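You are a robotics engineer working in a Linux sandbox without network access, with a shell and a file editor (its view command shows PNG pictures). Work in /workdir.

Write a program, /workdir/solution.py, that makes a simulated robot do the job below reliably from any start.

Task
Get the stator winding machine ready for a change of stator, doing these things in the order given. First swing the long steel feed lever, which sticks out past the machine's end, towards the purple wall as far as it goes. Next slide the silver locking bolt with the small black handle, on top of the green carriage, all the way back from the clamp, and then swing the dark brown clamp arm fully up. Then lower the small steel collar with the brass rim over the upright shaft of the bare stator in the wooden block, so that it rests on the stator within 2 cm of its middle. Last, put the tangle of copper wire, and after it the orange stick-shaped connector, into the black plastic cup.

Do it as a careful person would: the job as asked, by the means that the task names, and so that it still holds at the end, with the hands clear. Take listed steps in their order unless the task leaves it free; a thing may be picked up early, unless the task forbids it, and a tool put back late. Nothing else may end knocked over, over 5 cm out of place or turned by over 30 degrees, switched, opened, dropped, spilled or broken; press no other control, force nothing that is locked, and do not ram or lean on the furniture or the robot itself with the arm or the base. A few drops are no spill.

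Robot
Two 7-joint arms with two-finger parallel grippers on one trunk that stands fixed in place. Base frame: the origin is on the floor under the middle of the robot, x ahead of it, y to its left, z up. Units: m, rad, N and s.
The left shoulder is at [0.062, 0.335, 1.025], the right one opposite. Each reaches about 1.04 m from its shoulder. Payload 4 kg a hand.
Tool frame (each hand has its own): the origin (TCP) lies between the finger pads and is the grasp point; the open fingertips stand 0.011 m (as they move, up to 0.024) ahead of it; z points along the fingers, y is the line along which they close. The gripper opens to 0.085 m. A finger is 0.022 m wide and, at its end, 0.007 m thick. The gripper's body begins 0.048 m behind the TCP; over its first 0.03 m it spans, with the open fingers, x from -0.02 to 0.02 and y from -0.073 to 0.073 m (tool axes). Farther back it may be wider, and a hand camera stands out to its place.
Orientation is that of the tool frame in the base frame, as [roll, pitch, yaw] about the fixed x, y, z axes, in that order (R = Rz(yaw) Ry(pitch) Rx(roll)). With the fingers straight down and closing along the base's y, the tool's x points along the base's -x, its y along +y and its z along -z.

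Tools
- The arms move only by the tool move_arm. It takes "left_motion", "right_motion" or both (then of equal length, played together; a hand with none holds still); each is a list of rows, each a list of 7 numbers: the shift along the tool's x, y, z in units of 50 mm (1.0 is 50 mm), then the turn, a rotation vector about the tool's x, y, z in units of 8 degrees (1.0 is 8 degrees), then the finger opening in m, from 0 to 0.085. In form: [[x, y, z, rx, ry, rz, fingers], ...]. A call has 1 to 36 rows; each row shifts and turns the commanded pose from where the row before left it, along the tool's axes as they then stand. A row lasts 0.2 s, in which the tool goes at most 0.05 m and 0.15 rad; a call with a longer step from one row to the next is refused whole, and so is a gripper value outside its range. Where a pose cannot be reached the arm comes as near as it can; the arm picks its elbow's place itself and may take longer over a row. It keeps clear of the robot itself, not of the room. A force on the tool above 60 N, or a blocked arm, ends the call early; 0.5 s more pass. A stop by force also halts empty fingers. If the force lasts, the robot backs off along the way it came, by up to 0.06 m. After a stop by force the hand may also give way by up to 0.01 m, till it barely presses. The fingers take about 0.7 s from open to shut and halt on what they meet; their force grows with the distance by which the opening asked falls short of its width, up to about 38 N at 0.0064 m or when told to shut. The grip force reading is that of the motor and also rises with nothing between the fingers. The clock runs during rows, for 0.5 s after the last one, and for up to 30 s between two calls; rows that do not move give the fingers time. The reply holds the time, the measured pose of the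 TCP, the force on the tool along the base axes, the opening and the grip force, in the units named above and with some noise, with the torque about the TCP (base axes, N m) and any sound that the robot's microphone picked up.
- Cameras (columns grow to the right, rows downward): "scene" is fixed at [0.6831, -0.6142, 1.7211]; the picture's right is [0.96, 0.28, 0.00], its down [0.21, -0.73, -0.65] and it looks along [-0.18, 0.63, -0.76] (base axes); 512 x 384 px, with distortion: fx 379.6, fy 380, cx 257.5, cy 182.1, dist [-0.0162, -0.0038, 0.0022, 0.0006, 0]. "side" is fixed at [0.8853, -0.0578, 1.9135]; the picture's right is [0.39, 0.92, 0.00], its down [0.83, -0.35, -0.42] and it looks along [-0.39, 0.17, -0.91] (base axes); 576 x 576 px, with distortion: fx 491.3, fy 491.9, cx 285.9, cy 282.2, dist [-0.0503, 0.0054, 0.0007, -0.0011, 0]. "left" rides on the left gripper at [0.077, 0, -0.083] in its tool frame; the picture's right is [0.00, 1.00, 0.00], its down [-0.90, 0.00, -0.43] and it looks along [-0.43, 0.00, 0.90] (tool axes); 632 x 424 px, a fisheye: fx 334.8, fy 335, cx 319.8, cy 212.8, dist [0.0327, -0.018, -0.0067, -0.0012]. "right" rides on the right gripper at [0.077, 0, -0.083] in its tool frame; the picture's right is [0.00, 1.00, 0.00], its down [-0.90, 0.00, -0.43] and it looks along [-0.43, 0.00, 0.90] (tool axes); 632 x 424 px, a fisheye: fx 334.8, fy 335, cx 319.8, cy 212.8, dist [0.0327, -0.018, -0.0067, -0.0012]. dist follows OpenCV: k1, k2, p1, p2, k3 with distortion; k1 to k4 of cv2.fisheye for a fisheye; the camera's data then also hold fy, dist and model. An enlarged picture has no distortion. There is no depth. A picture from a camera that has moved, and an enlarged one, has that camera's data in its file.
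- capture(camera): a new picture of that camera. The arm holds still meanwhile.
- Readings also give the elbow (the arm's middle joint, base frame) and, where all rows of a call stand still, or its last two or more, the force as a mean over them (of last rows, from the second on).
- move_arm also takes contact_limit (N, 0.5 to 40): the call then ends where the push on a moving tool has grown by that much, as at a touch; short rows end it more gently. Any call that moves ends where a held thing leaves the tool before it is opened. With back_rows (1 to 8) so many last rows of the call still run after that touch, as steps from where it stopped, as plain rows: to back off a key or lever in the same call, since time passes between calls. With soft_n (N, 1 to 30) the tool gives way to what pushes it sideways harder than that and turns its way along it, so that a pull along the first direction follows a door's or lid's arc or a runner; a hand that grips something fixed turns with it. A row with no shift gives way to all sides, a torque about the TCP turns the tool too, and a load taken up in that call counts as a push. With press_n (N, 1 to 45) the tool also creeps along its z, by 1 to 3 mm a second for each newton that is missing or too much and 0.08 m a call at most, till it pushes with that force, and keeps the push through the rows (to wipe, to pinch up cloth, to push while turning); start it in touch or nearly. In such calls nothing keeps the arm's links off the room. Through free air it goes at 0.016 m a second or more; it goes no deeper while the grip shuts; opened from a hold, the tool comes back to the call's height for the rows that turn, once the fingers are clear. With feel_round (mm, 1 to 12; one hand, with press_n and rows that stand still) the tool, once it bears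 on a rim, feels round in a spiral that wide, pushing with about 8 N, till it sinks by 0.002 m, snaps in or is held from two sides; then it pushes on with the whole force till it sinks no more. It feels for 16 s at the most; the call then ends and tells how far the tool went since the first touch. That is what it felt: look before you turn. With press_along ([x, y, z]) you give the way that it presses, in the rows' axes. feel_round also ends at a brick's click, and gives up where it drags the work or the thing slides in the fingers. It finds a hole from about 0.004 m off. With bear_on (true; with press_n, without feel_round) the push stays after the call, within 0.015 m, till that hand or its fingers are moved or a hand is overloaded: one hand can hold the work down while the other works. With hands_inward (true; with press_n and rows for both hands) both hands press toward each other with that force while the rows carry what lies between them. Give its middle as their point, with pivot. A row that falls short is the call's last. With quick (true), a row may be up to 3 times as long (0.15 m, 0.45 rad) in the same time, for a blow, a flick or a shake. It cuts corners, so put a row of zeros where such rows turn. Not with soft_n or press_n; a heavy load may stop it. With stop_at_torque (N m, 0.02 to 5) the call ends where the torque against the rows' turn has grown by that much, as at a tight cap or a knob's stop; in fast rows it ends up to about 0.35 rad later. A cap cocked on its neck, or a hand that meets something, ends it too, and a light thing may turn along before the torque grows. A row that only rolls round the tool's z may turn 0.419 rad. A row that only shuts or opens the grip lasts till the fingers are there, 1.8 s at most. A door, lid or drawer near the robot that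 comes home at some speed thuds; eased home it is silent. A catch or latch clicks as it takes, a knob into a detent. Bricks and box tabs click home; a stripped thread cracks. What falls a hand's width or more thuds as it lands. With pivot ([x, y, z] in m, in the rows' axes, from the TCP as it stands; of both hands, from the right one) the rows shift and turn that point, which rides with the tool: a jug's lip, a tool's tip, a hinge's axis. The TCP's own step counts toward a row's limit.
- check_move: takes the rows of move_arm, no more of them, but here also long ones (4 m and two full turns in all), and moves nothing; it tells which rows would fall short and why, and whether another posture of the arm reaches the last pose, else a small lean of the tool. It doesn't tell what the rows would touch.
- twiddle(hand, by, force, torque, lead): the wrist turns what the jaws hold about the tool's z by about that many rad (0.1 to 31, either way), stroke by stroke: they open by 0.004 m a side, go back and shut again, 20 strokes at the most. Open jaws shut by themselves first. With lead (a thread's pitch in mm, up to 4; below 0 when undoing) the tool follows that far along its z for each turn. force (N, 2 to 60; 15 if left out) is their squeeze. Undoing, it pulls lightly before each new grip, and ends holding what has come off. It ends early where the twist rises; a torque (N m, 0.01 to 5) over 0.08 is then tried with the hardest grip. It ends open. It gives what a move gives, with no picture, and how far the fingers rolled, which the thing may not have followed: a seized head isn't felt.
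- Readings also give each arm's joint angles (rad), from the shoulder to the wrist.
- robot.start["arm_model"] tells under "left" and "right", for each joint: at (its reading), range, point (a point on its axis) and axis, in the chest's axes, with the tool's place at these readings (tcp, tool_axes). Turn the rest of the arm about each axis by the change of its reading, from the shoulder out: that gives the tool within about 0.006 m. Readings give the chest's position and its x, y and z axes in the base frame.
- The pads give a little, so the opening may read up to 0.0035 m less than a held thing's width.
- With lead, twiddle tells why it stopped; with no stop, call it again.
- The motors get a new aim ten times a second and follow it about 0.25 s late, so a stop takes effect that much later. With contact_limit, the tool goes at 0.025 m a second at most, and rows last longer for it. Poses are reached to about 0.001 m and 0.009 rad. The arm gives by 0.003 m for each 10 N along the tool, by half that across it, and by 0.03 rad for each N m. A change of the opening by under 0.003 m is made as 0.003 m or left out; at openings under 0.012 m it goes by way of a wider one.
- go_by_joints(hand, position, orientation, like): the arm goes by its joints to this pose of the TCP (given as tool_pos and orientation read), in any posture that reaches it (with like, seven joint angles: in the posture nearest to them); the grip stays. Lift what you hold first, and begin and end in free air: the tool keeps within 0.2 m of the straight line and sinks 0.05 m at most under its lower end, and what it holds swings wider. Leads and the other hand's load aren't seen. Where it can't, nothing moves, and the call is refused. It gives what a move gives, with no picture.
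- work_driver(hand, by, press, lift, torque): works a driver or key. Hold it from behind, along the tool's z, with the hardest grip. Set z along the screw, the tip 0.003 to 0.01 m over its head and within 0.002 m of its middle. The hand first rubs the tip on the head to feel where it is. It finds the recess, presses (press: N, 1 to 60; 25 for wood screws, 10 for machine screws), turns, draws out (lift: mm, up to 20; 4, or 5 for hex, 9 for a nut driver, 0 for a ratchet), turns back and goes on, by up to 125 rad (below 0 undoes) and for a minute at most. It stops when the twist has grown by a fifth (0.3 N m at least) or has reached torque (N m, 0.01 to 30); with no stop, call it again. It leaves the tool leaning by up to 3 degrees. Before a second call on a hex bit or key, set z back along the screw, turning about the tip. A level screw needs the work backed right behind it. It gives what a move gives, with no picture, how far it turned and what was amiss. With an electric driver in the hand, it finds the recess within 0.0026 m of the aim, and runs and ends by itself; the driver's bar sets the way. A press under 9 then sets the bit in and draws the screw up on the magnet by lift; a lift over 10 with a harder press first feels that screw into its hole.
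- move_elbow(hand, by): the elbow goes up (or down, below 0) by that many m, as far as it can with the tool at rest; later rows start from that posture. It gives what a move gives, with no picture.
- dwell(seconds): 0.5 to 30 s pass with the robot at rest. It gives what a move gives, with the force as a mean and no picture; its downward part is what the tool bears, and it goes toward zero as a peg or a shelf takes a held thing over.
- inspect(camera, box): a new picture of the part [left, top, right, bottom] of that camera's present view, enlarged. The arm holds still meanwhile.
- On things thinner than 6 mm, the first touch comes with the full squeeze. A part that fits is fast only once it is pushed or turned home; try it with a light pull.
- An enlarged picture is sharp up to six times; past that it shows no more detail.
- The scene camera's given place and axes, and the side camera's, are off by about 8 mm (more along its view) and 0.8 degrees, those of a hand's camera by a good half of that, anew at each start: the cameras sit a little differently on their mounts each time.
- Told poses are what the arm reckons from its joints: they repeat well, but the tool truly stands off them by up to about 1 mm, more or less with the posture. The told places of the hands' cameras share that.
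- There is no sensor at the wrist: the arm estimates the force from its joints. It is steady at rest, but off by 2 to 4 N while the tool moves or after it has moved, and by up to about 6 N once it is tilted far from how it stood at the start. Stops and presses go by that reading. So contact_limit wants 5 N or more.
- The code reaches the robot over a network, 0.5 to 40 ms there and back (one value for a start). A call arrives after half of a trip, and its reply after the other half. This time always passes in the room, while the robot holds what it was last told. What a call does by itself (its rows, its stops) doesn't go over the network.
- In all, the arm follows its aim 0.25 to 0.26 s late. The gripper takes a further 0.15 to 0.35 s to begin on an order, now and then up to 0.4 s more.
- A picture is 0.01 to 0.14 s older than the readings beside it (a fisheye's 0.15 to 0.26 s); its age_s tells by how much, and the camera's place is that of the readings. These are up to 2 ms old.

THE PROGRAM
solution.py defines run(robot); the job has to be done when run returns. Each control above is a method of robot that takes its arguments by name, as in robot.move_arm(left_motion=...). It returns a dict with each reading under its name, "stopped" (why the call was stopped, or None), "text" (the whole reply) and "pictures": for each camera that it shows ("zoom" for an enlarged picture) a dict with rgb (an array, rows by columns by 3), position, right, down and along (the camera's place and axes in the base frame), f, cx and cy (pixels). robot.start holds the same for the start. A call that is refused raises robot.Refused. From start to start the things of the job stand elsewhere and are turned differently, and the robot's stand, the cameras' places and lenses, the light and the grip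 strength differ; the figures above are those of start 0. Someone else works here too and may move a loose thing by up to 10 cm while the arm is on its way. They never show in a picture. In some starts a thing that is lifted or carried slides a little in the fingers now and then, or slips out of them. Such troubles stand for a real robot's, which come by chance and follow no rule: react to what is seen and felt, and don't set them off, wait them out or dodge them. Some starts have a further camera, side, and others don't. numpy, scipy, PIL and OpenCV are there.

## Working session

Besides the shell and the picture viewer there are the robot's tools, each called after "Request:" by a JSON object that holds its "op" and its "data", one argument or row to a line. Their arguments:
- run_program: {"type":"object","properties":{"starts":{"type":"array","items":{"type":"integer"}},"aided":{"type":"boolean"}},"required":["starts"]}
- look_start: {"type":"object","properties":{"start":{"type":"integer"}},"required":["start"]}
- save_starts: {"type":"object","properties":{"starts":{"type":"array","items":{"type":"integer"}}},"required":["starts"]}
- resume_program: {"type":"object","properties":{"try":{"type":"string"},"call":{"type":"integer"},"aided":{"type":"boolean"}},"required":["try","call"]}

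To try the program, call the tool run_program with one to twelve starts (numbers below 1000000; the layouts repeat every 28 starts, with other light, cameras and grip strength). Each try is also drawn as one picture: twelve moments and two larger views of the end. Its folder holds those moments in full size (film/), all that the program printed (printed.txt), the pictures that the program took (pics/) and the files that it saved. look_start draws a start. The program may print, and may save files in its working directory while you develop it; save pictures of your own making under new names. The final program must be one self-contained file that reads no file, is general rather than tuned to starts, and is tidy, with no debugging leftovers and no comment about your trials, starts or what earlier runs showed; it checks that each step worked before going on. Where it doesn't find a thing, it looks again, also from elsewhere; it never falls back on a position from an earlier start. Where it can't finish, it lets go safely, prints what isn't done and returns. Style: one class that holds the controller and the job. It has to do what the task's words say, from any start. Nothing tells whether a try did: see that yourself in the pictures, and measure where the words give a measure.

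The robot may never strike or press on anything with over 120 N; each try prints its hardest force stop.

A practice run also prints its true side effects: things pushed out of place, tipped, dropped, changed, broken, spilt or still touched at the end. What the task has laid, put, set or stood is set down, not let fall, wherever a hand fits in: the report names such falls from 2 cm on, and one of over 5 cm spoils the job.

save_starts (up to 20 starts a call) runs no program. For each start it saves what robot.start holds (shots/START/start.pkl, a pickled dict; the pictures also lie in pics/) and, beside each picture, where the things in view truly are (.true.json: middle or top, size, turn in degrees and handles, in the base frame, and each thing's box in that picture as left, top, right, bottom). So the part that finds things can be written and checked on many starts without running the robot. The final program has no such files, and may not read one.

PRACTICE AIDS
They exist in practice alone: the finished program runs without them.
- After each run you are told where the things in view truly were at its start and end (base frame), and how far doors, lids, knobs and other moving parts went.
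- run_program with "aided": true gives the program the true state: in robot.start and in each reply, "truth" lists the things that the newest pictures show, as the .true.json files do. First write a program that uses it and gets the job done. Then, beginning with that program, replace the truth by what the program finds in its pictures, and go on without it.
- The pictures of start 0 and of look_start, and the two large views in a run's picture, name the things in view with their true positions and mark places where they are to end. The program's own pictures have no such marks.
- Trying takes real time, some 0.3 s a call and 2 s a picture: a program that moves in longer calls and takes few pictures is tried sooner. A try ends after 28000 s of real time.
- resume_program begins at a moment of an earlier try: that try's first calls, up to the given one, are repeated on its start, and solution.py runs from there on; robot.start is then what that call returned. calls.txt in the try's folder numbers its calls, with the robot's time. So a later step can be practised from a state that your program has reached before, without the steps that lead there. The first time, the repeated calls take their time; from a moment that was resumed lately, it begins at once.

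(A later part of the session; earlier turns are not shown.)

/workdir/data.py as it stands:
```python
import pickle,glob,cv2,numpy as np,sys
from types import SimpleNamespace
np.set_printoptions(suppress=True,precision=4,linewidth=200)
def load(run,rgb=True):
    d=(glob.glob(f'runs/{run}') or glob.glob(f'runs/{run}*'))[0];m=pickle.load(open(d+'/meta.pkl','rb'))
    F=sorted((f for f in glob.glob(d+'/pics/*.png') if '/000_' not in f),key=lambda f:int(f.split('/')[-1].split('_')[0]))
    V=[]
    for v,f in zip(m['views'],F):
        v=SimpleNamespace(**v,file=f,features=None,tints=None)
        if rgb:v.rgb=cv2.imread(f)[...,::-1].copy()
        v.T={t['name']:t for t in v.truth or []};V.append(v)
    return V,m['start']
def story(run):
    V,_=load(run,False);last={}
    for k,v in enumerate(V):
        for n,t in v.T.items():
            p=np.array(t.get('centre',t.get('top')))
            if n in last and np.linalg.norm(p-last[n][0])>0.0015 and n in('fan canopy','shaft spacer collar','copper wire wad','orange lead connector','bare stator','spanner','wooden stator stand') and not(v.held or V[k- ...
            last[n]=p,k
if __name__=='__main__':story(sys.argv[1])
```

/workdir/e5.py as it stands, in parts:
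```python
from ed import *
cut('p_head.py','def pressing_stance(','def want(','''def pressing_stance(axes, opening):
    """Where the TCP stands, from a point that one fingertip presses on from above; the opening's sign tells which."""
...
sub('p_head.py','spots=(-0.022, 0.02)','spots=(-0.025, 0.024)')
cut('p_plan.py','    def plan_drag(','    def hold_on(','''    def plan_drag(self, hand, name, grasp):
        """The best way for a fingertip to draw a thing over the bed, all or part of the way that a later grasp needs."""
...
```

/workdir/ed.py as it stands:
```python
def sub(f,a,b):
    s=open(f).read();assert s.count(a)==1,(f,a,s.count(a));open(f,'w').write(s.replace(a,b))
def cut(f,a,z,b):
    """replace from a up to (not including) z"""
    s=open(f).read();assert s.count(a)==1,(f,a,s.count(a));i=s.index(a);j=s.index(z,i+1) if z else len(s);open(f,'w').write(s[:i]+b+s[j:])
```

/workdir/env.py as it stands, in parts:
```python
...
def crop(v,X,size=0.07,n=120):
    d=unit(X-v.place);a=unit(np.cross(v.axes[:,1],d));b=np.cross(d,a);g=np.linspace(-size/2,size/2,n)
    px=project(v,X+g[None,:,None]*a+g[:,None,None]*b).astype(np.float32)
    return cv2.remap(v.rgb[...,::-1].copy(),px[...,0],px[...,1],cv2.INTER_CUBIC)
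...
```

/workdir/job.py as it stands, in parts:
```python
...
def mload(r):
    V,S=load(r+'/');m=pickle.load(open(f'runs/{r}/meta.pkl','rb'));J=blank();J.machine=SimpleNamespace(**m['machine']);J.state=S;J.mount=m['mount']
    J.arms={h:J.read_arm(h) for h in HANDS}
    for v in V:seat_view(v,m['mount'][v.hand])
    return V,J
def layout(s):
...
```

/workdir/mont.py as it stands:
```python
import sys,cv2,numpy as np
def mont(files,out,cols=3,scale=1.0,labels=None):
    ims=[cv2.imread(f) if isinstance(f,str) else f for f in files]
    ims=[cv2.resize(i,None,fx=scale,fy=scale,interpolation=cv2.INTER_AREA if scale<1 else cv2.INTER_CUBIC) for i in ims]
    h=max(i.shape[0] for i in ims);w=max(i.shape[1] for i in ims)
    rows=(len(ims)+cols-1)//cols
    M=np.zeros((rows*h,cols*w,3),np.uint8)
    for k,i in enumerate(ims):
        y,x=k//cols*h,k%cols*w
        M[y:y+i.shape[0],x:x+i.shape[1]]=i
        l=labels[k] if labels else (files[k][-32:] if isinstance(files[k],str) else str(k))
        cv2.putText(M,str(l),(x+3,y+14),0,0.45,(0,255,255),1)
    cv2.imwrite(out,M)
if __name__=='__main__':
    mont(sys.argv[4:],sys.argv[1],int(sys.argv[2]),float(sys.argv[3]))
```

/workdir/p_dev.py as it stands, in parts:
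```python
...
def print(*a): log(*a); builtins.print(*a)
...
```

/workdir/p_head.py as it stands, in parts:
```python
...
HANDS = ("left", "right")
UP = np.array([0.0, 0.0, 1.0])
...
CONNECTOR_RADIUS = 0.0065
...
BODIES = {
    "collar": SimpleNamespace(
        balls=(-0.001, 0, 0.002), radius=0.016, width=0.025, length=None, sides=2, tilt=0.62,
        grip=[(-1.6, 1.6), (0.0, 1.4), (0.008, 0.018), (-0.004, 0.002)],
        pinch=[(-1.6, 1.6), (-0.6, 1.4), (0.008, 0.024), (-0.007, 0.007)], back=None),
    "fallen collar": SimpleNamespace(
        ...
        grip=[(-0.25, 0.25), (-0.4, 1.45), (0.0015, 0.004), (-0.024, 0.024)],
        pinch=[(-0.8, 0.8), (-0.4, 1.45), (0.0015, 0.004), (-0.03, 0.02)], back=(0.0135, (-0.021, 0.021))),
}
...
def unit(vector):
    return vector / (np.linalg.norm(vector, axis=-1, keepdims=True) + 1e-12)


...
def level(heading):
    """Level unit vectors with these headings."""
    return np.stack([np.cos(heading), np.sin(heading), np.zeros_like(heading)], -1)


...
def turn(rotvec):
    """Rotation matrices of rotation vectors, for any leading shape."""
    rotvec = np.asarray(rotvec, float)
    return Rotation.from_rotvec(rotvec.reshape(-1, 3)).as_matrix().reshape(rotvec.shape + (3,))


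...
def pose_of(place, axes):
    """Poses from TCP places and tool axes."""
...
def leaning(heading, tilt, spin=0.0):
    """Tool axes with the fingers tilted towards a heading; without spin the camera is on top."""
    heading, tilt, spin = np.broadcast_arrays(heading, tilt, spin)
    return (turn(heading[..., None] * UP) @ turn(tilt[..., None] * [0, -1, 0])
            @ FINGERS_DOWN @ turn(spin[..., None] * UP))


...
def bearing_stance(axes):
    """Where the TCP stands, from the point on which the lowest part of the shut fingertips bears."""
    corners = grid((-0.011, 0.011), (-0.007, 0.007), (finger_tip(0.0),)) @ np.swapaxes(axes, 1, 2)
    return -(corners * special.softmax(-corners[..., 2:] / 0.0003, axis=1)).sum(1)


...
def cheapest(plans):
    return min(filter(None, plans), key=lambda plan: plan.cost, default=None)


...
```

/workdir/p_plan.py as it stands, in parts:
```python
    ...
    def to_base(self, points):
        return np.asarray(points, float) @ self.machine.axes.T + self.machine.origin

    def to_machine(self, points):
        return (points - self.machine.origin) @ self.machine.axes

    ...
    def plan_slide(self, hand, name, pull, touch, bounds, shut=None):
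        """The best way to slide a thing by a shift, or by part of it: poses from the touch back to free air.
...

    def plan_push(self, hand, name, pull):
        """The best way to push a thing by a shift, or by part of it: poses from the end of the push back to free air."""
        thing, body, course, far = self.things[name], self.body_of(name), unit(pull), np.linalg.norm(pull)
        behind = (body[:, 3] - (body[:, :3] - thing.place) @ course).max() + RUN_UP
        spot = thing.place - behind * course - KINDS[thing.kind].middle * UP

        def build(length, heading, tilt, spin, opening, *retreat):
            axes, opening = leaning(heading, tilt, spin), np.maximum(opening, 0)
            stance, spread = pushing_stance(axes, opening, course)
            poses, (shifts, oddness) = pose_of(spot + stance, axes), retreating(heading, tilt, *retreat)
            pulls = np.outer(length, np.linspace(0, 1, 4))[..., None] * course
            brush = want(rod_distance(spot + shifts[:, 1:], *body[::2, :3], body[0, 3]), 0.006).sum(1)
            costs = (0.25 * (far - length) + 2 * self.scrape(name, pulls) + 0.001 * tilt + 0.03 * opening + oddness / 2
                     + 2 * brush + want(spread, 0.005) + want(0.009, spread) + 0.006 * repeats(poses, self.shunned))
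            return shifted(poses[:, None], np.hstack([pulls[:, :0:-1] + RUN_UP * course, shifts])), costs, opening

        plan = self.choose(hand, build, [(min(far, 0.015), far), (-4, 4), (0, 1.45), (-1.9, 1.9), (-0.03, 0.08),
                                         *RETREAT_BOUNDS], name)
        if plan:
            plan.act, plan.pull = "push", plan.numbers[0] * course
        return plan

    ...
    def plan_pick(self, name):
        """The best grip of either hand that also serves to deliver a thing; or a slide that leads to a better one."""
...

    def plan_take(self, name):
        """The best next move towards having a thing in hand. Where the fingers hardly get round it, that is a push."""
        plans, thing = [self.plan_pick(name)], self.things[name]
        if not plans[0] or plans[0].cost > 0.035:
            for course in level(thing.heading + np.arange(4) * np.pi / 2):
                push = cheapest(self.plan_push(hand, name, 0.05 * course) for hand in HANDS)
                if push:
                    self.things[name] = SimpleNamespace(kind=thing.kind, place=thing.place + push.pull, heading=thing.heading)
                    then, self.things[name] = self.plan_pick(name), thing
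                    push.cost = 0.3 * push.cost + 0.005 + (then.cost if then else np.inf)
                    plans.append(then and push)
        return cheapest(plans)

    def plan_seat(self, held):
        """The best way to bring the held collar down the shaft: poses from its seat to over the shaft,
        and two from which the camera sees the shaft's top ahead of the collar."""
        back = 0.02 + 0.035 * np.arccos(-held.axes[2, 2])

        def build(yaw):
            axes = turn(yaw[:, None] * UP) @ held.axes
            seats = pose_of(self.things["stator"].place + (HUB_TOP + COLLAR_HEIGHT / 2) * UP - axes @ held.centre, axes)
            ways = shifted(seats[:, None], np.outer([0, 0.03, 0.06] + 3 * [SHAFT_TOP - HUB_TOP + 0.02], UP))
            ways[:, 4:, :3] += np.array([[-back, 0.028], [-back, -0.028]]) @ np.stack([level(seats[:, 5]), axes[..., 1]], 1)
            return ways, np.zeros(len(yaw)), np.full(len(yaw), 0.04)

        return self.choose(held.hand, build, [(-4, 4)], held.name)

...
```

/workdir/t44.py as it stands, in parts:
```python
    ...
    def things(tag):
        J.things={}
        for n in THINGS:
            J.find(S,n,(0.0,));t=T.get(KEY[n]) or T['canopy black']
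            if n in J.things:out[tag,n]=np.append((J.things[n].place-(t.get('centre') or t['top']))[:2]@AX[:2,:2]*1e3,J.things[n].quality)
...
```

```bash
cd /workdir; cat t58.py; echo ------; cat t57.py; echo -----; cat res2.py; echo ----; cat build.py; cat job.py | head -60; tail -30 solution.py
```

```text
from job import *
np.set_printoptions(suppress=True,precision=3,linewidth=200)
n=0
for d in sorted(glob.glob('runs/0*')):
    if not os.path.exists(d+'/meta.pkl') or not os.path.exists(d+'/log.txt'):continue
    L=open(d+'/log.txt').read()
    if 'guess_machine' not in L:continue
    try:m=pickle.load(open(d+'/meta.pkl','rb'))
    except Exception:continue
    if 'machine' not in m or m['machine'].get('origin') is None:continue
    n+=1;o=m['machine']['origin']
    for name in ('connector','collar','wire','cup'):
        P=[(np.array(eval(a)),y) for a,y in re.findall(rf'\* (?:find|confirm) {name} .*TRUE (\[[^\]]*\]) yaw(\S+)',L)]
        first=L.find(f'grasp {name}');
        pre=[(np.array(eval(x[1])),x[2]) for x in re.finditer(rf'\* (?:find|confirm) {name} .*TRUE (\[[^\]]*\]) yaw(\S+)',L)]
        for (a,y0),(b,y) in zip(pre,pre[1:]):
            if np.linalg.norm(a-b)>0.003:
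                q=(b-o)@AX
                if np.linalg.norm(a-b)>0.024 and not(name in('connector','wire') and np.linalg.norm(q[:2]-[0.157,0.23])<0.07):print(d,name,((a-o)@AX)[:2],'->',q,y0,y)
                break
print(n)
------
from job import *
import time,sys,inspect
np.set_printoptions(suppress=True,precision=3,linewidth=200)
def show(p):
    if not p:return None
    return f"{p.act} {p.hand} c{p.cost*1e3:.1f} gap{p.gap*1e3:.1f} o{p.opening:.3f} pull{p.pull@J.machine.axes} at{J.to_machine(p.way[0,:3])} lean{p.way[0,3:]} {p.numbers[2:6]}"
J=layout(93);name='connector';J.things.pop('collar')
J.things[name]=SimpleNamespace(kind=name,place=np.array([0.671+0.0032,-0.069+0.0032,0.8565]),heading=np.radians(45))
orig=J.plan_slide
for q in [(0,0),(1,1),(-1,-1)]:
    J.plan_slide=lambda hand,name,pull,touch,bounds:orig(hand,name,pull,touch,[bounds[0],bounds[1],q,bounds[3]])
    for h in HANDS:print(q,show(J.plan_drag(h,name,np.array([-0.05,0.01,0])@J.machine.axes.T)))
-----
# res2.py run 'statements' -> resume build for a run without meta.pkl (machine from shots, mounts from its pictures)
import sys,pickle,json,glob
from job import *
r=sys.argv[1];s=int(r.split('start')[1]);J=layout(s);cache=f'runs/{r}/mounts.pkl'
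def pics(r):
    out=[]
    for f in sorted(glob.glob(f'runs/{r}/pics/*.json'),key=lambda f:int(os.path.basename(f).split('_')[0])):
        h=f[:-5].split('_')[-1]
        if h not in HANDS:continue
        j=json.load(open(f));j['rgb']=cv2.imread(f[:-5]+'.png')[...,::-1].copy()
        A=Rotation.from_matrix(np.array([j['right'],j['down'],j['along']]).T@np.array([[0,1,0],[-0.903,0,-0.43],[-0.43,0,0.903]])).as_matrix()
        v=view_of(j,pose_of(np.array(j['position'])-A@CAMERA_PLACE,A),0.05);v.hand=h;v.file=f;seat_view(v,np.zeros(6));out.append(v)
        if len(out)>=22:break
    return out
if not os.path.exists(cache):
    J.mount={};J.albums={h:([],[]) for h in HANDS};V=pics(r)
    for h in HANDS:J.calibrate(h,[v for v in V if v.hand==h])
    pickle.dump(J.mount,open(cache,'wb'))
mount=pickle.load(open(cache,'rb'))
R=dict(machine={k:np.asarray(x).tolist() for k,x in vars(J.machine).items()},mount={h:x.tolist() for h,x in mount.items()},
       things={n:(t.place.tolist(),float(t.heading)) for n,t in J.things.items()},start={k:J.state[k] for k in('arm_model','chest position')})
print(R['mount'],R['things'])
os.system('python3 build.py dev')
open('solution.py','a').write(f'''

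R = {R!r}
def run(robot):
    S = robot.start
    spy = Spy(robot); spy.start = dict(S, **R['start'])
    job = Dev(spy)
    job.machine = SimpleNamespace(**{{k: np.array(x) for k, x in R['machine'].items()}})
    job.mount = {{h: np.array(x) for h, x in R['mount'].items()}}
    job.things = {{n: SimpleNamespace(kind=n, place=np.array(p), heading=h) for n, (p, h) in R['things'].items()}}
    job.first_seen = {{n: t.place for n, t in job.things.items()}}
    job.grip = {{h: S[h + '_opening'] for h in HANDS}}
    t = time.process_time(); builtins.print('origin', job.machine.origin)
    try:
        {sys.argv[2]}
    except Exception:
        print(traceback.format_exc())
    for hand in HANDS: job.rest(hand)
    log('cpu', time.process_time() - t)
    job.dump()
''')
----
import sys,os
mode=sys.argv[1]
parts=['p_head','p_see','p_init','p_plan','p_move']+(['p_find'] if os.path.exists('p_find.py') else [])+['p_job']
src=''.join(open(p+'.py').read() for p in parts)
if mode=='final':src+='\n\ndef run(robot):\n    StatorChange(robot).run()\n'
else:src+=f'\n\nMODE = {mode!r}\n'+open('p_dev.py').read()
compile(src,'solution.py','exec')
open(sys.argv[2] if len(sys.argv)>2 else 'solution.py','w').write(src)
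import os
exec(''.join(open(p+'.py').read() for p in ['p_head','p_see','p_init','p_plan','p_move','p_find']))
from data import *
from mont import mont
import env
from env import RUNS,origin,AX,crop,orth,cload
def log(*a):pass
def blank():
    J=StatorChange.__new__(StatorChange);J.machine=SimpleNamespace(lever=LEVER_IN,bolt=0.0,clamp=CLAMP_DOWN);J.things={};J.held=None;J.shunned=[];J.first_seen={};J.lost_at={};return J
def draw(v,shape,place,axes,X=None,size=0.1,n=240):
    X=place if X is None else X
    im=crop(v,X,size,n);d=unit(X-v.place);a=unit(np.cross(v.axes[:,1],d));b=np.cross(d,a)
    for _,_,s in placed(shape,place,axes):
        P=s[:,:3]+s[:,6:]*unit(np.cross(s[:,:3]-v.place,s[:,3:6]));r=P-v.place;r=r*(np.linalg.norm(X-v.place)/(r@d))[:,None]
        for p in np.stack([r@a,r@b],1)/size*(n-1)+(n-1)/2:cv2.circle(im,tuple(np.round(p*16).astype(int).tolist()),12,(0,255,255),-1,cv2.LINE_AA,4)
    return im
import re,functools
NEW=sorted(d[5:] for d in glob.glob('runs/0*') if d[5:8]>='025' and os.path.exists(d+'/meta.pkl'))
KEY={'stator':'wooden stator stand','cup':'fan canopy','collar':'shaft spacer collar','wire':'copper wire wad','connector':'orange lead connector'}
@functools.lru_cache(2)
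def mload(r):
    V,S=load(r+'/');m=pickle.load(open(f'runs/{r}/meta.pkl','rb'));J=blank();J.machine=SimpleNamespace(**m['machine']);J.state=S;J.mount=m['mount']
    J.arms={h:J.read_arm(h) for h in HANDS}
    for v in V:seat_view(v,m['mount'][v.hand])
    return V,J
def layout(s):
    S=pickle.load(open(f'shots/{s}/start.pkl','rb'));import json
    T={}
    for f in glob.glob(f'shots/{s}/pics/*.true.json'):
        d=json.load(open(f));d=d['things'] if isinstance(d,dict) else d
        for t in d:T[t['name']]=t
    J=blank();J.state=S;J.arms={h:J.read_arm(h) for h in HANDS};J.aim={h:J.measured(h) for h in HANDS};J.grip=dict.fromkeys(HANDS,0.05)
    J.machine=SimpleNamespace(origin=np.array(T['feed lever']['pivot'][:2]+[0.85]),axes=AX,lever=LEVER_OUT,bolt=BOLT_TRAVEL,clamp=CLAMP_UP)
    for n,k in KEY.items():
        t=T.get(k) or T['canopy black'];p=np.array(t.get('centre') or t['top']);p[2]=0.85+KINDS[n].middle
        J.things[n]=SimpleNamespace(kind=n,place=p,heading=np.radians(t['yaw']+(90 if n=='connector' else 0)))
    return J
def nearest(J,pose,opening,spare=(),n=4):
    balls=hand_balls(opening);P=pose[:3]+balls[:,:3]@axes_of(pose).T;g=J.free_space(P,spare,0.007*(balls[:,3]<0.005))-balls[:,3]
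    for k in np.argsort(g)[:n]:print('  gap %.1f'%(g[k]*1e3),'ball',np.round(balls[k]*1e3),'at',np.round(J.to_machine(P[k])*1e3))
    job.mount = {h: np.array(x) for h, x in R['mount'].items()}
    job.things = {n: SimpleNamespace(kind=n, place=np.array(p), heading=h) for n, (p, h) in R['things'].items()}
    job.first_seen = {n: t.place for n, t in job.things.items()}
    job.grip = {h: S[h + '_opening'] for h in HANDS}
    t = time.process_time(); builtins.print('origin', job.machine.origin)
    try:
        trial(job)
    except Exception:
        print(traceback.format_exc())
    for hand in HANDS: job.rest(hand)
    log('cpu', time.process_time() - t)
    job.dump()

def trial(job):
    job.things.pop('collar'); job.things.pop('wire'); name = 'connector'
    orig = job.plan_slide
    def truth():
        job.look('left', job.to_base([-0.05, 0.045, 0.01]), 1, (0.2,), 0.015)
        t = job.robot.truth[KEY[name]]; h = np.radians(t['yaw'] + 90)
        job.things[name] = SimpleNamespace(kind=name, place=np.array([*t['centre'][:2], 0.8565]) + 0.0045 * level(h), heading=h)
        builtins.print(job.to_machine(job.things[name].place), t['yaw'])
    for q in [(1, 1), (0, 0), (-1, 1)]:
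        truth()
        job.plan_slide = lambda hand, name, pull, touch, bounds: orig(hand, name, pull, touch, [bounds[0], bounds[1], q, bounds[3]])
        plan = job.plan_drag('left', name, 0.025 * level(job.things[name].heading + np.pi / 2))
        builtins.print(q, brief(plan))
        if plan:
            job.plan_take = lambda name: plan
            job.take(name)
    truth()
```

```bash
cd /workdir; cat > t59.py <<'E'
from job import *
import time,sys
np.set_printoptions(suppress=True,precision=3,linewidth=200)
def show(p):
    if not p:return None
    return f"{p.act} {p.hand} c{p.cost*1e3:.1f} gap{p.gap*1e3:.1f} o{p.opening:.3f} pull{(p.pull@J.machine.axes)[:2]} at{J.to_machine(p.way[0,:3])} lean{p.way[0,3:]}"
s=int(sys.argv[1]);J=layout(s);name='connector';J.things.pop('collar');J.things.pop('wire')
print({n:J.to_machine(t.place) for n,t in J.things.items()})
BODIES[name].back=None
for u in (-0.02,0.005):
  for v in (0.036,0.044,0.052,0.06,0.07):
    J.things[name]=SimpleNamespace(kind=name,place=J.to_base([u,v,0.0065]),heading=np.radians(45))
    t=time.time();print(u,v,show(J.plan_take(name)),round(time.time()-t),flush=True)
E
export OMP_NUM_THREADS=1; (python3 t59.py 93 > /tmp/a.txt &) ; python3 t59.py 17 > /tmp/b.txt; sleep 20; cat /tmp/a.txt /tmp/b.txt; ls shots | tr '\n' ' '
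```

```text
{'stator': array([0.008, 0.206, 0.   ]), 'cup': array([0.158, 0.23 , 0.   ]), 'connector': array([-0.088,  0.066,  0.006])}
-0.02 0.036 None 38
-0.02 0.044 None 40
-0.02 0.052 slide left c25.8 gap2.9 o0.030 pull[-0.052  0.057] at[-0.06   0.058  0.023] lean[1.102 0.275 0.244] 9
-0.02 0.06 slide left c21.4 gap6.8 o0.029 pull[-0.055  0.024] at[-0.058  0.064  0.02 ] lean[1.17  0.403 0.332] 9
-0.02 0.07 lift left c18.8 gap5.1 o0.028 pull[0. 0.] at[-0.055  0.073  0.022] lean[0.968 0.574 0.535] 10
0.005 0.036 None 24
0.005 0.044 None 25
0.005 0.052 push left c37.6 gap-1.0 o0.030 pull[-0.029  0.   ] at[0.019 0.071 0.028] lean[ 0.009 -0.121 -2.451] 37
0.005 0.06 None 29
0.005 0.07 slide left c32.4 gap0.1 o0.027 pull[-0.075  0.038] at[-0.031  0.072  0.017] lean[1.192 0.746 0.559] 12
{'stator': array([-0.008,  0.204,  0.   ]), 'cup': array([0.142, 0.23 , 0.   ]), 'connector': array([-0.088,  0.066,  0.006])}
-0.02 0.036 None 35
-0.02 0.044 None 40
-0.02 0.052 slide left c39.8 gap-0.1 o0.027 pull[-0.041  0.042] at[-0.06   0.057  0.022] lean[1.072 0.363 0.327] 35
-0.02 0.06 slide left c30.9 gap3.1 o0.026 pull[-0.052  0.021] at[-0.06   0.064  0.024] lean[1.02  0.493 0.45 ] 9
-0.02 0.07 lift left c22.5 gap2.4 o0.028 pull[0. 0.] at[-0.055  0.072  0.022] lean[0.946 0.594 0.561] 9
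0.005 0.036 None 24
0.005 0.044 None 24
0.005 0.052 push right c50.9 gap-0.2 o0.028 pull[-0.023  0.   ] at[0.024 0.07  0.028] lean[ 0.072 -0.092  0.691] 40
0.005 0.06 push right c42.0 gap0.0 o0.023 pull[-0.022  0.   ] at[0.023 0.073 0.027] lean[ 0.049 -0.04   0.697] 35
0.005 0.07 None 31
0 1 10 11 12 13 14 15 16 17 18 19 2 20 21 22 23 24 25 26 27 28 29 3 30 31 32 33 34 35 36 37 38 39 4 5 6 7 8 9 93 96 97 
```

```bash
cd /workdir; cat ed.py; cat > /tmp/e.py <<'E'
from ed import *
sub('p_head.py',"(-0.03, 0.02)], back=(0.0135, (-0.021, 0.021))),","(-0.03, 0.02)], back=None),")
sub('p_plan.py','''    def plan_push(self, hand, name, pull):''','''    def plan_roll(self, hand, name, pull):
        """The best way to roll the connector aside, under the long edge of the shut fingertips."""
        thing = self.things[name]

        def touch(_, end, askew, tilt, spin, ahead):
            axes = leaning(thing.heading + np.pi * (end > 0) + askew, tilt, np.copysign(np.pi / 2, spin))
            spots = thing.place + CONNECTOR_RADIUS * UP + ahead[:, None] * level(thing.heading)
            return pose_of(spots + bearing_stance(axes), axes), 0.006 + 0.2 * np.abs(ahead), np.zeros(len(tilt))

        return self.plan_slide(hand, name, pull, touch, [(-1, 1), (-0.6, 0.6), (0, 1.35), (-1, 1), (-0.021, 0.021)])

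    def plan_push(self, hand, name, pull):''')
cut('p_plan.py','    def plan_take(self, name):','    def plan_seat','''    def plan_take(self, name):
        """The best next move towards having a thing in hand. Where the fingers hardly get round it, that is a push
        or a roll to a better place or, failing that, towards the place where it first was."""
        plans, thing = [self.plan_pick(name)], self.things[name]
        if plans[0] and plans[0].cost < 0.035:
            return plans[0]
        for quarter, course in enumerate(level(thing.heading + np.arange(4) * np.pi / 2)):
            nudge = cheapest(self.plan_push(hand, name, 0.05 * course) for hand in HANDS)
            if not nudge and name == "connector" and quarter % 2:
                nudge = cheapest(self.plan_roll(hand, name, 0.025 * course) for hand in HANDS)
            if nudge:
                self.things[name] = SimpleNamespace(kind=thing.kind, place=thing.place + nudge.pull, heading=thing.heading)
                then, self.things[name] = self.plan_pick(name), thing
                homeward = nudge.pull @ unit(self.first_seen[name] - thing.place)
                nudge.cost = 0.3 * nudge.cost + 0.005 + (then.cost if then else 0.1 - homeward)
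                plans.append(nudge if then or homeward > 0 else None)
        return cheapest(plans)

''')
E
python3 /tmp/e.py 2>&1 || PYTHONPATH=. python3 /tmp/e.py; grep -n "def plan_take" -A22 p_plan.py
sed -i 's/^BODIES\[name\].back=None/J.first_seen={n:t.place for n,t in J.things.items()}/; s/for v in (.*):/for v in (0.033,0.042,0.052,0.06,0.07):/' t59.py
export OMP_NUM_THREADS=1; (python3 t59.py 93 > /tmp/a.txt &) ; python3 t59.py 17 > /tmp/b.txt; sleep 20; cat /tmp/a.txt /tmp/b.txt
```

```text
def sub(f,a,b):
    s=open(f).read();assert s.count(a)==1,(f,a,s.count(a));open(f,'w').write(s.replace(a,b))
def cut(f,a,z,b):
    """replace from a up to (not including) z"""
    s=open(f).read();assert s.count(a)==1,(f,a,s.count(a));i=s.index(a);j=s.index(z,i+1) if z else len(s);open(f,'w').write(s[:i]+b+s[j:])
298:    def plan_take(self, name):
299-        """The best next move towards having a thing in hand. Where the fingers hardly get round it, that is a push
300-        or a roll to a better place or, failing that, towards the place where it first was."""
301-        plans, thing = [self.plan_pick(name)], self.things[name]
302-        if plans[0] and plans[0].cost < 0.035:
303-            return plans[0]
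304-        for quarter, course in enumerate(level(thing.heading + np.arange(4) * np.pi / 2)):
305-            nudge = cheapest(self.plan_push(hand, name, 0.05 * course) for hand in HANDS)
306-            if not nudge and name == "connector" and quarter % 2:
307-                nudge = cheapest(self.plan_roll(hand, name, 0.025 * course) for hand in HANDS)
308-            if nudge:
309-                self.things[name] = SimpleNamespace(kind=thing.kind, place=thing.place + nudge.pull, heading=thing.heading)
310-                then, self.things[name] = self.plan_pick(name), thing
311-                homeward = nudge.pull @ unit(self.first_seen[name] - thing.place)
312-                nudge.cost = 0.3 * nudge.cost + 0.005 + (then.cost if then else 0.1 - homeward)
313-                plans.append(nudge if then or homeward > 0 else None)
314-        return cheapest(plans)
315-
316-    def plan_seat(self, held):
317-        """The best way to bring the held collar down the shaft: poses from its seat to over the shaft,
318-        and two from which the camera sees the shaft's top ahead of the collar."""
319-        back = 0.02 + 0.035 * np.arccos(-held.axes[2, 2])
320-
{'stator': array([0.008, 0.206, 0.   ]), 'cup': array([0.158, 0.23 , 0.   ]), 'connector': array([-0.088,  0.066,  0.006])}
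-0.02 0.033 None 38
-0.02 0.042 slide left c29.4 gap4.5 o0.000 pull[-0.     0.022] at[-0.06   0.046  0.029] lean[ 0.956  0.657 -0.969] 54
-0.02 0.052 slide left c25.8 gap2.9 o0.030 pull[-0.052  0.057] at[-0.06   0.058  0.023] lean[1.102 0.275 0.244] 9
-0.02 0.06 slide left c21.4 gap6.8 o0.029 pull[-0.055  0.024] at[-0.058  0.064  0.02 ] lean[1.17  0.403 0.332] 10
-0.02 0.07 lift left c18.8 gap5.1 o0.028 pull[0. 0.] at[-0.055  0.073  0.022] lean[0.968 0.574 0.535] 10
0.005 0.033 None 22
0.005 0.042 None 32
0.005 0.052 push left c37.6 gap-1.0 o0.030 pull[-0.029  0.   ] at[0.019 0.071 0.028] lean[ 0.009 -0.121 -2.451] 48
0.005 0.06 None 38
0.005 0.07 slide left c32.4 gap0.1 o0.027 pull[-0.075  0.038] at[-0.031  0.072  0.017] lean[1.192 0.746 0.559] 13
{'stator': array([-0.008,  0.204,  0.   ]), 'cup': array([0.142, 0.23 , 0.   ]), 'connector': array([-0.088,  0.066,  0.006])}
-0.02 0.033 None 30
-0.02 0.042 slide left c34.2 gap3.6 o0.000 pull[-0.     0.025] at[-0.06   0.048  0.029] lean[ 1.05   0.526 -1.107] 50
-0.02 0.052 slide right c36.2 gap5.6 o0.000 pull[-0.001  0.022] at[-0.06   0.052  0.029] lean[ 0.788  0.83  -0.76 ] 53
-0.02 0.06 slide left c30.9 gap3.1 o0.026 pull[-0.052  0.021] at[-0.06   0.064  0.024] lean[1.02  0.493 0.45 ] 10
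-0.02 0.07 lift left c22.5 gap2.4 o0.028 pull[0. 0.] at[-0.055  0.072  0.022] lean[0.946 0.594 0.561] 10
0.005 0.033 None 22
0.005 0.042 None 32
0.005 0.052 push right c50.9 gap-0.2 o0.028 pull[-0.023  0.   ] at[0.024 0.07  0.028] lean[ 0.072 -0.092  0.691] 51
0.005 0.06 push right c42.0 gap0.0 o0.023 pull[-0.022  0.   ] at[0.023 0.073 0.027] lean[ 0.049 -0.04   0.697] 42
0.005 0.07 None 38
```

```bash
cd /workdir; ls runs | tail -12; cat p_dev.py; cat t55.py; grep -n "connector" runs/052_start93/log.txt | head -40
```

```text
048_start93
048_start94
048_start95
048_start96
048_start97
048_start98
048_start99
050_start96
051_start97
052_start93
053_start93
054_start93


import pickle, traceback, time, sys
import builtins
LOG = open('log.txt', 'w')
def log(*a): builtins.print(*a, file=LOG, flush=True)
def print(*a): log(*a); builtins.print(*a)
np.set_printoptions(suppress=True, precision=4, linewidth=200)
KEY = {'stator': 'wooden stator stand', 'cup': 'fan canopy', 'collar': 'shaft spacer collar', 'wire': 'copper wire wad', 'connector': 'orange lead connector'}


class Spy:
    def __init__(s, robot):
        s._r = robot; s.start = robot.start; s.Refused = robot.Refused; s.truth = {}; s.last = None; s.n = 0
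        s.note(robot.start.get('truth'))
    def note(s, t):
        if isinstance(t, dict): t = t.get('things')
        s.last = t
        for x in t or []: s.truth[x['name']] = x
    def __getattr__(s, name):
        def call(**kw):
            try: r = getattr(s._r, name)(**kw)
            except s.Refused as e: log('REFUSED', name, e); raise
            s.n += 1
            if name == 'capture': s.note(r.get('truth'))
            if name in ('move_arm', 'go_by_joints'):
                h = kw.get('hand') or ('left' if 'left_motion' in kw else 'right')
                odd = [k for k in r if ' ' in k and 'joint' not in k and 'chest' not in k and 'mean force' not in k and 'stop' not in k]
                log(f"  [{s.n}] t{r['time_s']:.0f} {h[0]} n{len(kw.get(h + '_motion', []))} {r[h + '_tool_pos']} F{r[h + '_ft_force']} o{r[h + '_opening']} g{r[h + '_gripper_force']} q{np.round(r[h + '_joint angles'], 1).tolist()}",
                      str(r['stopped'] or '')[:75], r.get('heard') or '', odd or '')
            elif r.get('heard'): log(f"  [{s.n}] {name}", r.get('heard'))
            return r
        return call


def brief(x):
    if isinstance(x, SimpleNamespace):
        if hasattr(x, 'cost'): return f"<{x.hand} {np.round(x.way[0], 3).tolist()} o{x.opening:.3f} gap{x.gap * 1e3:.1f} c{x.cost * 1e3:.1f} {x.act} {x.pull}>"
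        if hasattr(x, 'quality'): return f"<{x.kind[:1]}{x.place} h{np.degrees(x.heading):.0f} q{x.quality:.2f}>"
    if isinstance(x, tuple): return ' '.join(map(brief, x))
    if isinstance(x, float): return f'{x:.4f}'
    if isinstance(x, np.ndarray) and x.ndim > 1: return 'ok'
    return str(x)


class Dev(StatorChange):
    views = []
    def snap(self, hand):
        v = super().snap(hand); self.views.append(v)
        f = sys._getframe(1); tags = []
        while f and len(tags) < 4:
            if f.f_code.co_name[0] != '<' and f.f_code.co_name != 'traced': tags.append(f.f_code.co_name + (':' + f.f_locals['name'] if isinstance(f.f_locals.get('name'), str) else ''))
            f = f.f_back
        v.hand = hand; v.tag = tags; v.truth = self.robot.last; v.call = self.robot.n; v.held = self.held.name if self.held else None
        log(f"  [{self.robot.n}] snap {len(self.views) - 1} {hand} {tags[:3]}")
        return v
    def told(self, name):
        t = self.robot.truth.get(KEY.get(name)) or self.robot.truth.get({'lever': 'feed lever', 'bolt': 'clamp locking bolt', 'clamp': 'shaft clamp'}.get(name))
        if not t: return ''
        if name not in KEY: return f"TRUE {t['now']}"
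        e = f" err{((self.things[name].place - t['centre']) * 1000).round(1)}" if name in self.things else ''
        return f"TRUE {t['centre']} yaw{t['yaw']} tilt{t['tilt']}{e}"
    def dump(self):
        pickle.dump(dict(views=[{k: x for k, x in vars(v).items() if k not in ('rgb', 'features', 'tints')} for v in self.views], mount=self.mount, machine=vars(self.machine),
                         start={k: x for k, x in self.robot.start.items() if k != 'pictures'}), open('meta.pkl', 'wb'))


def trace(fn):
    def traced(self, *a, **kw):
        r = getattr(StatorChange, fn)(self, *a, **kw)
        name = next((x for x in a if isinstance(x, str) and x not in HANDS), '')
        if fn == 'fit_thing' and len(a[0]) > 1: return r
        log('*', fn, name, brief(r), brief(self.things.get(name, '')) if fn == 'find' else '', self.told(name) if fn in ('find', 'confirm', 'read_part') else '',
            (self.machine.origin, np.degrees(bearing(self.machine.axes[:, 0])).round(2)) if 'machine' in fn else '')
        return r
    setattr(Dev, fn, traced)
for fn in 'guess_machine fit_machine read_part find confirm fit_thing fit_rings plan_take watch slide grasp take holding sight_shaft thread_collar seat_collar collar_is_on put_back straddle'.split(): trace(fn)


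def run(robot):
    job = Dev(Spy(robot))
    t = time.process_time()
    try:
        job.run()
    except Exception:
        print(traceback.format_exc())
    log('cpu', time.process_time() - t)
    job.dump()
from job import *
import time
np.set_printoptions(suppress=True,precision=3,linewidth=200)
for s,name,p,kind,h in [(97,'collar',(0.751,0.042),'collar',0),(96,'collar',(0.637,0.147),'fallen collar',0),(93,'connector',(0.671,-0.069),'connector',np.radians(45))]:
    J=layout(s%28);print(s,J.machine.origin,J.to_machine(np.array([*p,0.86])),{n:J.to_machine(t.place) for n,t in J.things.items()})
J=layout(93%28)
J.aim['left']=np.array([0.517,-0.072,0.919,1.13,-0.087,0.795]);J.grip['left']=0.036
g=J.rest_pose('left');print(g,J.reach('left',np.array([J.aim['left'],g])),J.clearance(np.array([J.aim['left'],g]),0.036),J.route('left',g,0.036))
2:  [3] snap 0 left ['look', 'whereabouts:connector', 'put_in_cup:connector']
4:  [6] snap 1 left ['look', 'whereabouts:connector', 'put_in_cup:connector']
6:  [9] snap 2 left ['look', 'whereabouts:connector', 'put_in_cup:connector']
8:  [12] snap 3 left ['look', 'whereabouts:connector', 'put_in_cup:connector']
9:* find connector True <c[ 0.6617 -0.0784  0.8565] h222 q0.69> TRUE [0.671, -0.069, 0.856] yaw-45.0 tilt90 err[-9.3 -9.4  0.5] 
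11:  [15] snap 4 left ['look', 'whereabouts:connector', 'put_in_cup:connector']
13:  [18] snap 5 left ['look', 'whereabouts:connector', 'put_in_cup:connector']
15:  [21] snap 6 left ['look', 'whereabouts:connector', 'put_in_cup:connector']
16:* find connector True <c[ 0.6611 -0.0786  0.8565] h224 q0.86> TRUE [0.671, -0.069, 0.856] yaw-45.0 tilt90 err[-9.9 -9.6  0.5] 
17:* plan_take connector <left [0.632, -0.094, 0.886, 1.013, 0.086, 0.085] o0.000 gap7.0 c27.7 slide [-0.0199 -0.0023  0.    ]>   
21:  [26] snap 7 left ['watch:connector', 'take:connector', 'put_in_cup:connector']
22:* watch connector True   
25:  [30] snap 8 left ['watch:connector', 'take:connector', 'put_in_cup:connector']
26:* watch connector True   
34:* take connector False   
36:  [39] snap 9 left ['look', 'whereabouts:connector', 'put_in_cup:connector']
38:  [42] snap 10 left ['look', 'whereabouts:connector', 'put_in_cup:connector']
40:  [45] snap 11 left ['look', 'whereabouts:connector', 'put_in_cup:connector']
42:  [48] snap 12 left ['look', 'whereabouts:connector', 'put_in_cup:connector']
43:* find connector False  TRUE [0.673, -0.068, 0.856] yaw-42.0 tilt90 
44:* find connector False  TRUE [0.673, -0.068, 0.856] yaw-42.0 tilt90 
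47:  [52] snap 13 right ['look', 'whereabouts:connector', 'put_in_cup:connector']
49:  [55] snap 14 right ['look', 'whereabouts:connector', 'put_in_cup:connector']
51:  [58] snap 15 right ['look', 'whereabouts:connector', 'put_in_cup:connector']
53:  [61] snap 16 right ['look', 'whereabouts:connector', 'put_in_cup:connector']
54:* find connector False  TRUE [0.673, -0.068, 0.856] yaw-42.0 tilt90 
55:* find connector False  TRUE [0.673, -0.068, 0.856] yaw-42.0 tilt90 
59:  [65] snap 17 left ['look', 'whereabouts:connector', 'put_in_cup:connector']
61:  [68] snap 18 left ['look', 'whereabouts:connector', 'put_in_cup:connector']
63:  [71] snap 19 left ['look', 'whereabouts:connector', 'put_in_cup:connector']
65:  [74] snap 20 left ['look', 'whereabouts:connector', 'put_in_cup:connector']
66:* find connector True <c[ 0.6792 -0.0592  0.8565] h48 q1.04> TRUE [0.673, -0.068, 0.856] yaw-42.0 tilt90 err[6.2 8.8 0.5] 
70:  [79] snap 21 left ['look', 'whereabouts:connector', 'put_in_cup:connector']
72:  [82] snap 22 left ['look', 'whereabouts:connector', 'put_in_cup:connector']
74:  [85] snap 23 left ['look', 'whereabouts:connector', 'put_in_cup:connector']
75:* find connector True <c[ 0.6789 -0.0598  0.8565] h48 q1.09> TRUE [0.673, -0.068, 0.856] yaw-42.0 tilt90 err[5.9 8.2 0.5] 
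76:* plan_take connector <left [0.649, -0.088, 0.879, 0.931, 0.76, -0.886] o0.000 gap1.0 c38.1 slide [-0.0374 -0.0173  0.    ]>   
79:  [89] snap 24 left ['watch:connector', 'take:connector', 'put_in_cup:connector']
80:* watch connector True   
83:  [93] snap 25 left ['watch:connector', 'take:connector', 'put_in_cup:connector']
```

```bash
cd /workdir; cat > t60.py <<'E'
from job import *
np.set_printoptions(suppress=True,precision=3,linewidth=200)
V,J=mload('052_start93')
X=np.array([0.671+0.0032,-0.069+0.0032,0.8565]);A=turn(np.radians(45)*UP)
ims=[]
for k in [0,1,2,3,4,5,6,9,10,11,12,13,14,15,16,17,18,19,20,21,22,23]:
    im=crop(V[k],X,0.14,200).copy();cv2.putText(im,str(k),(3,15),0,0.5,(255,255,0),1);ims.append(im)
while len(ims)%8:ims.append(ims[0]*0)
cv2.imwrite('v/m.png',np.vstack([np.hstack(ims[i:i+8]) for i in range(0,len(ims),8)])[...,::-1])
E
python3 t60.py
```

```text
(no output)
```

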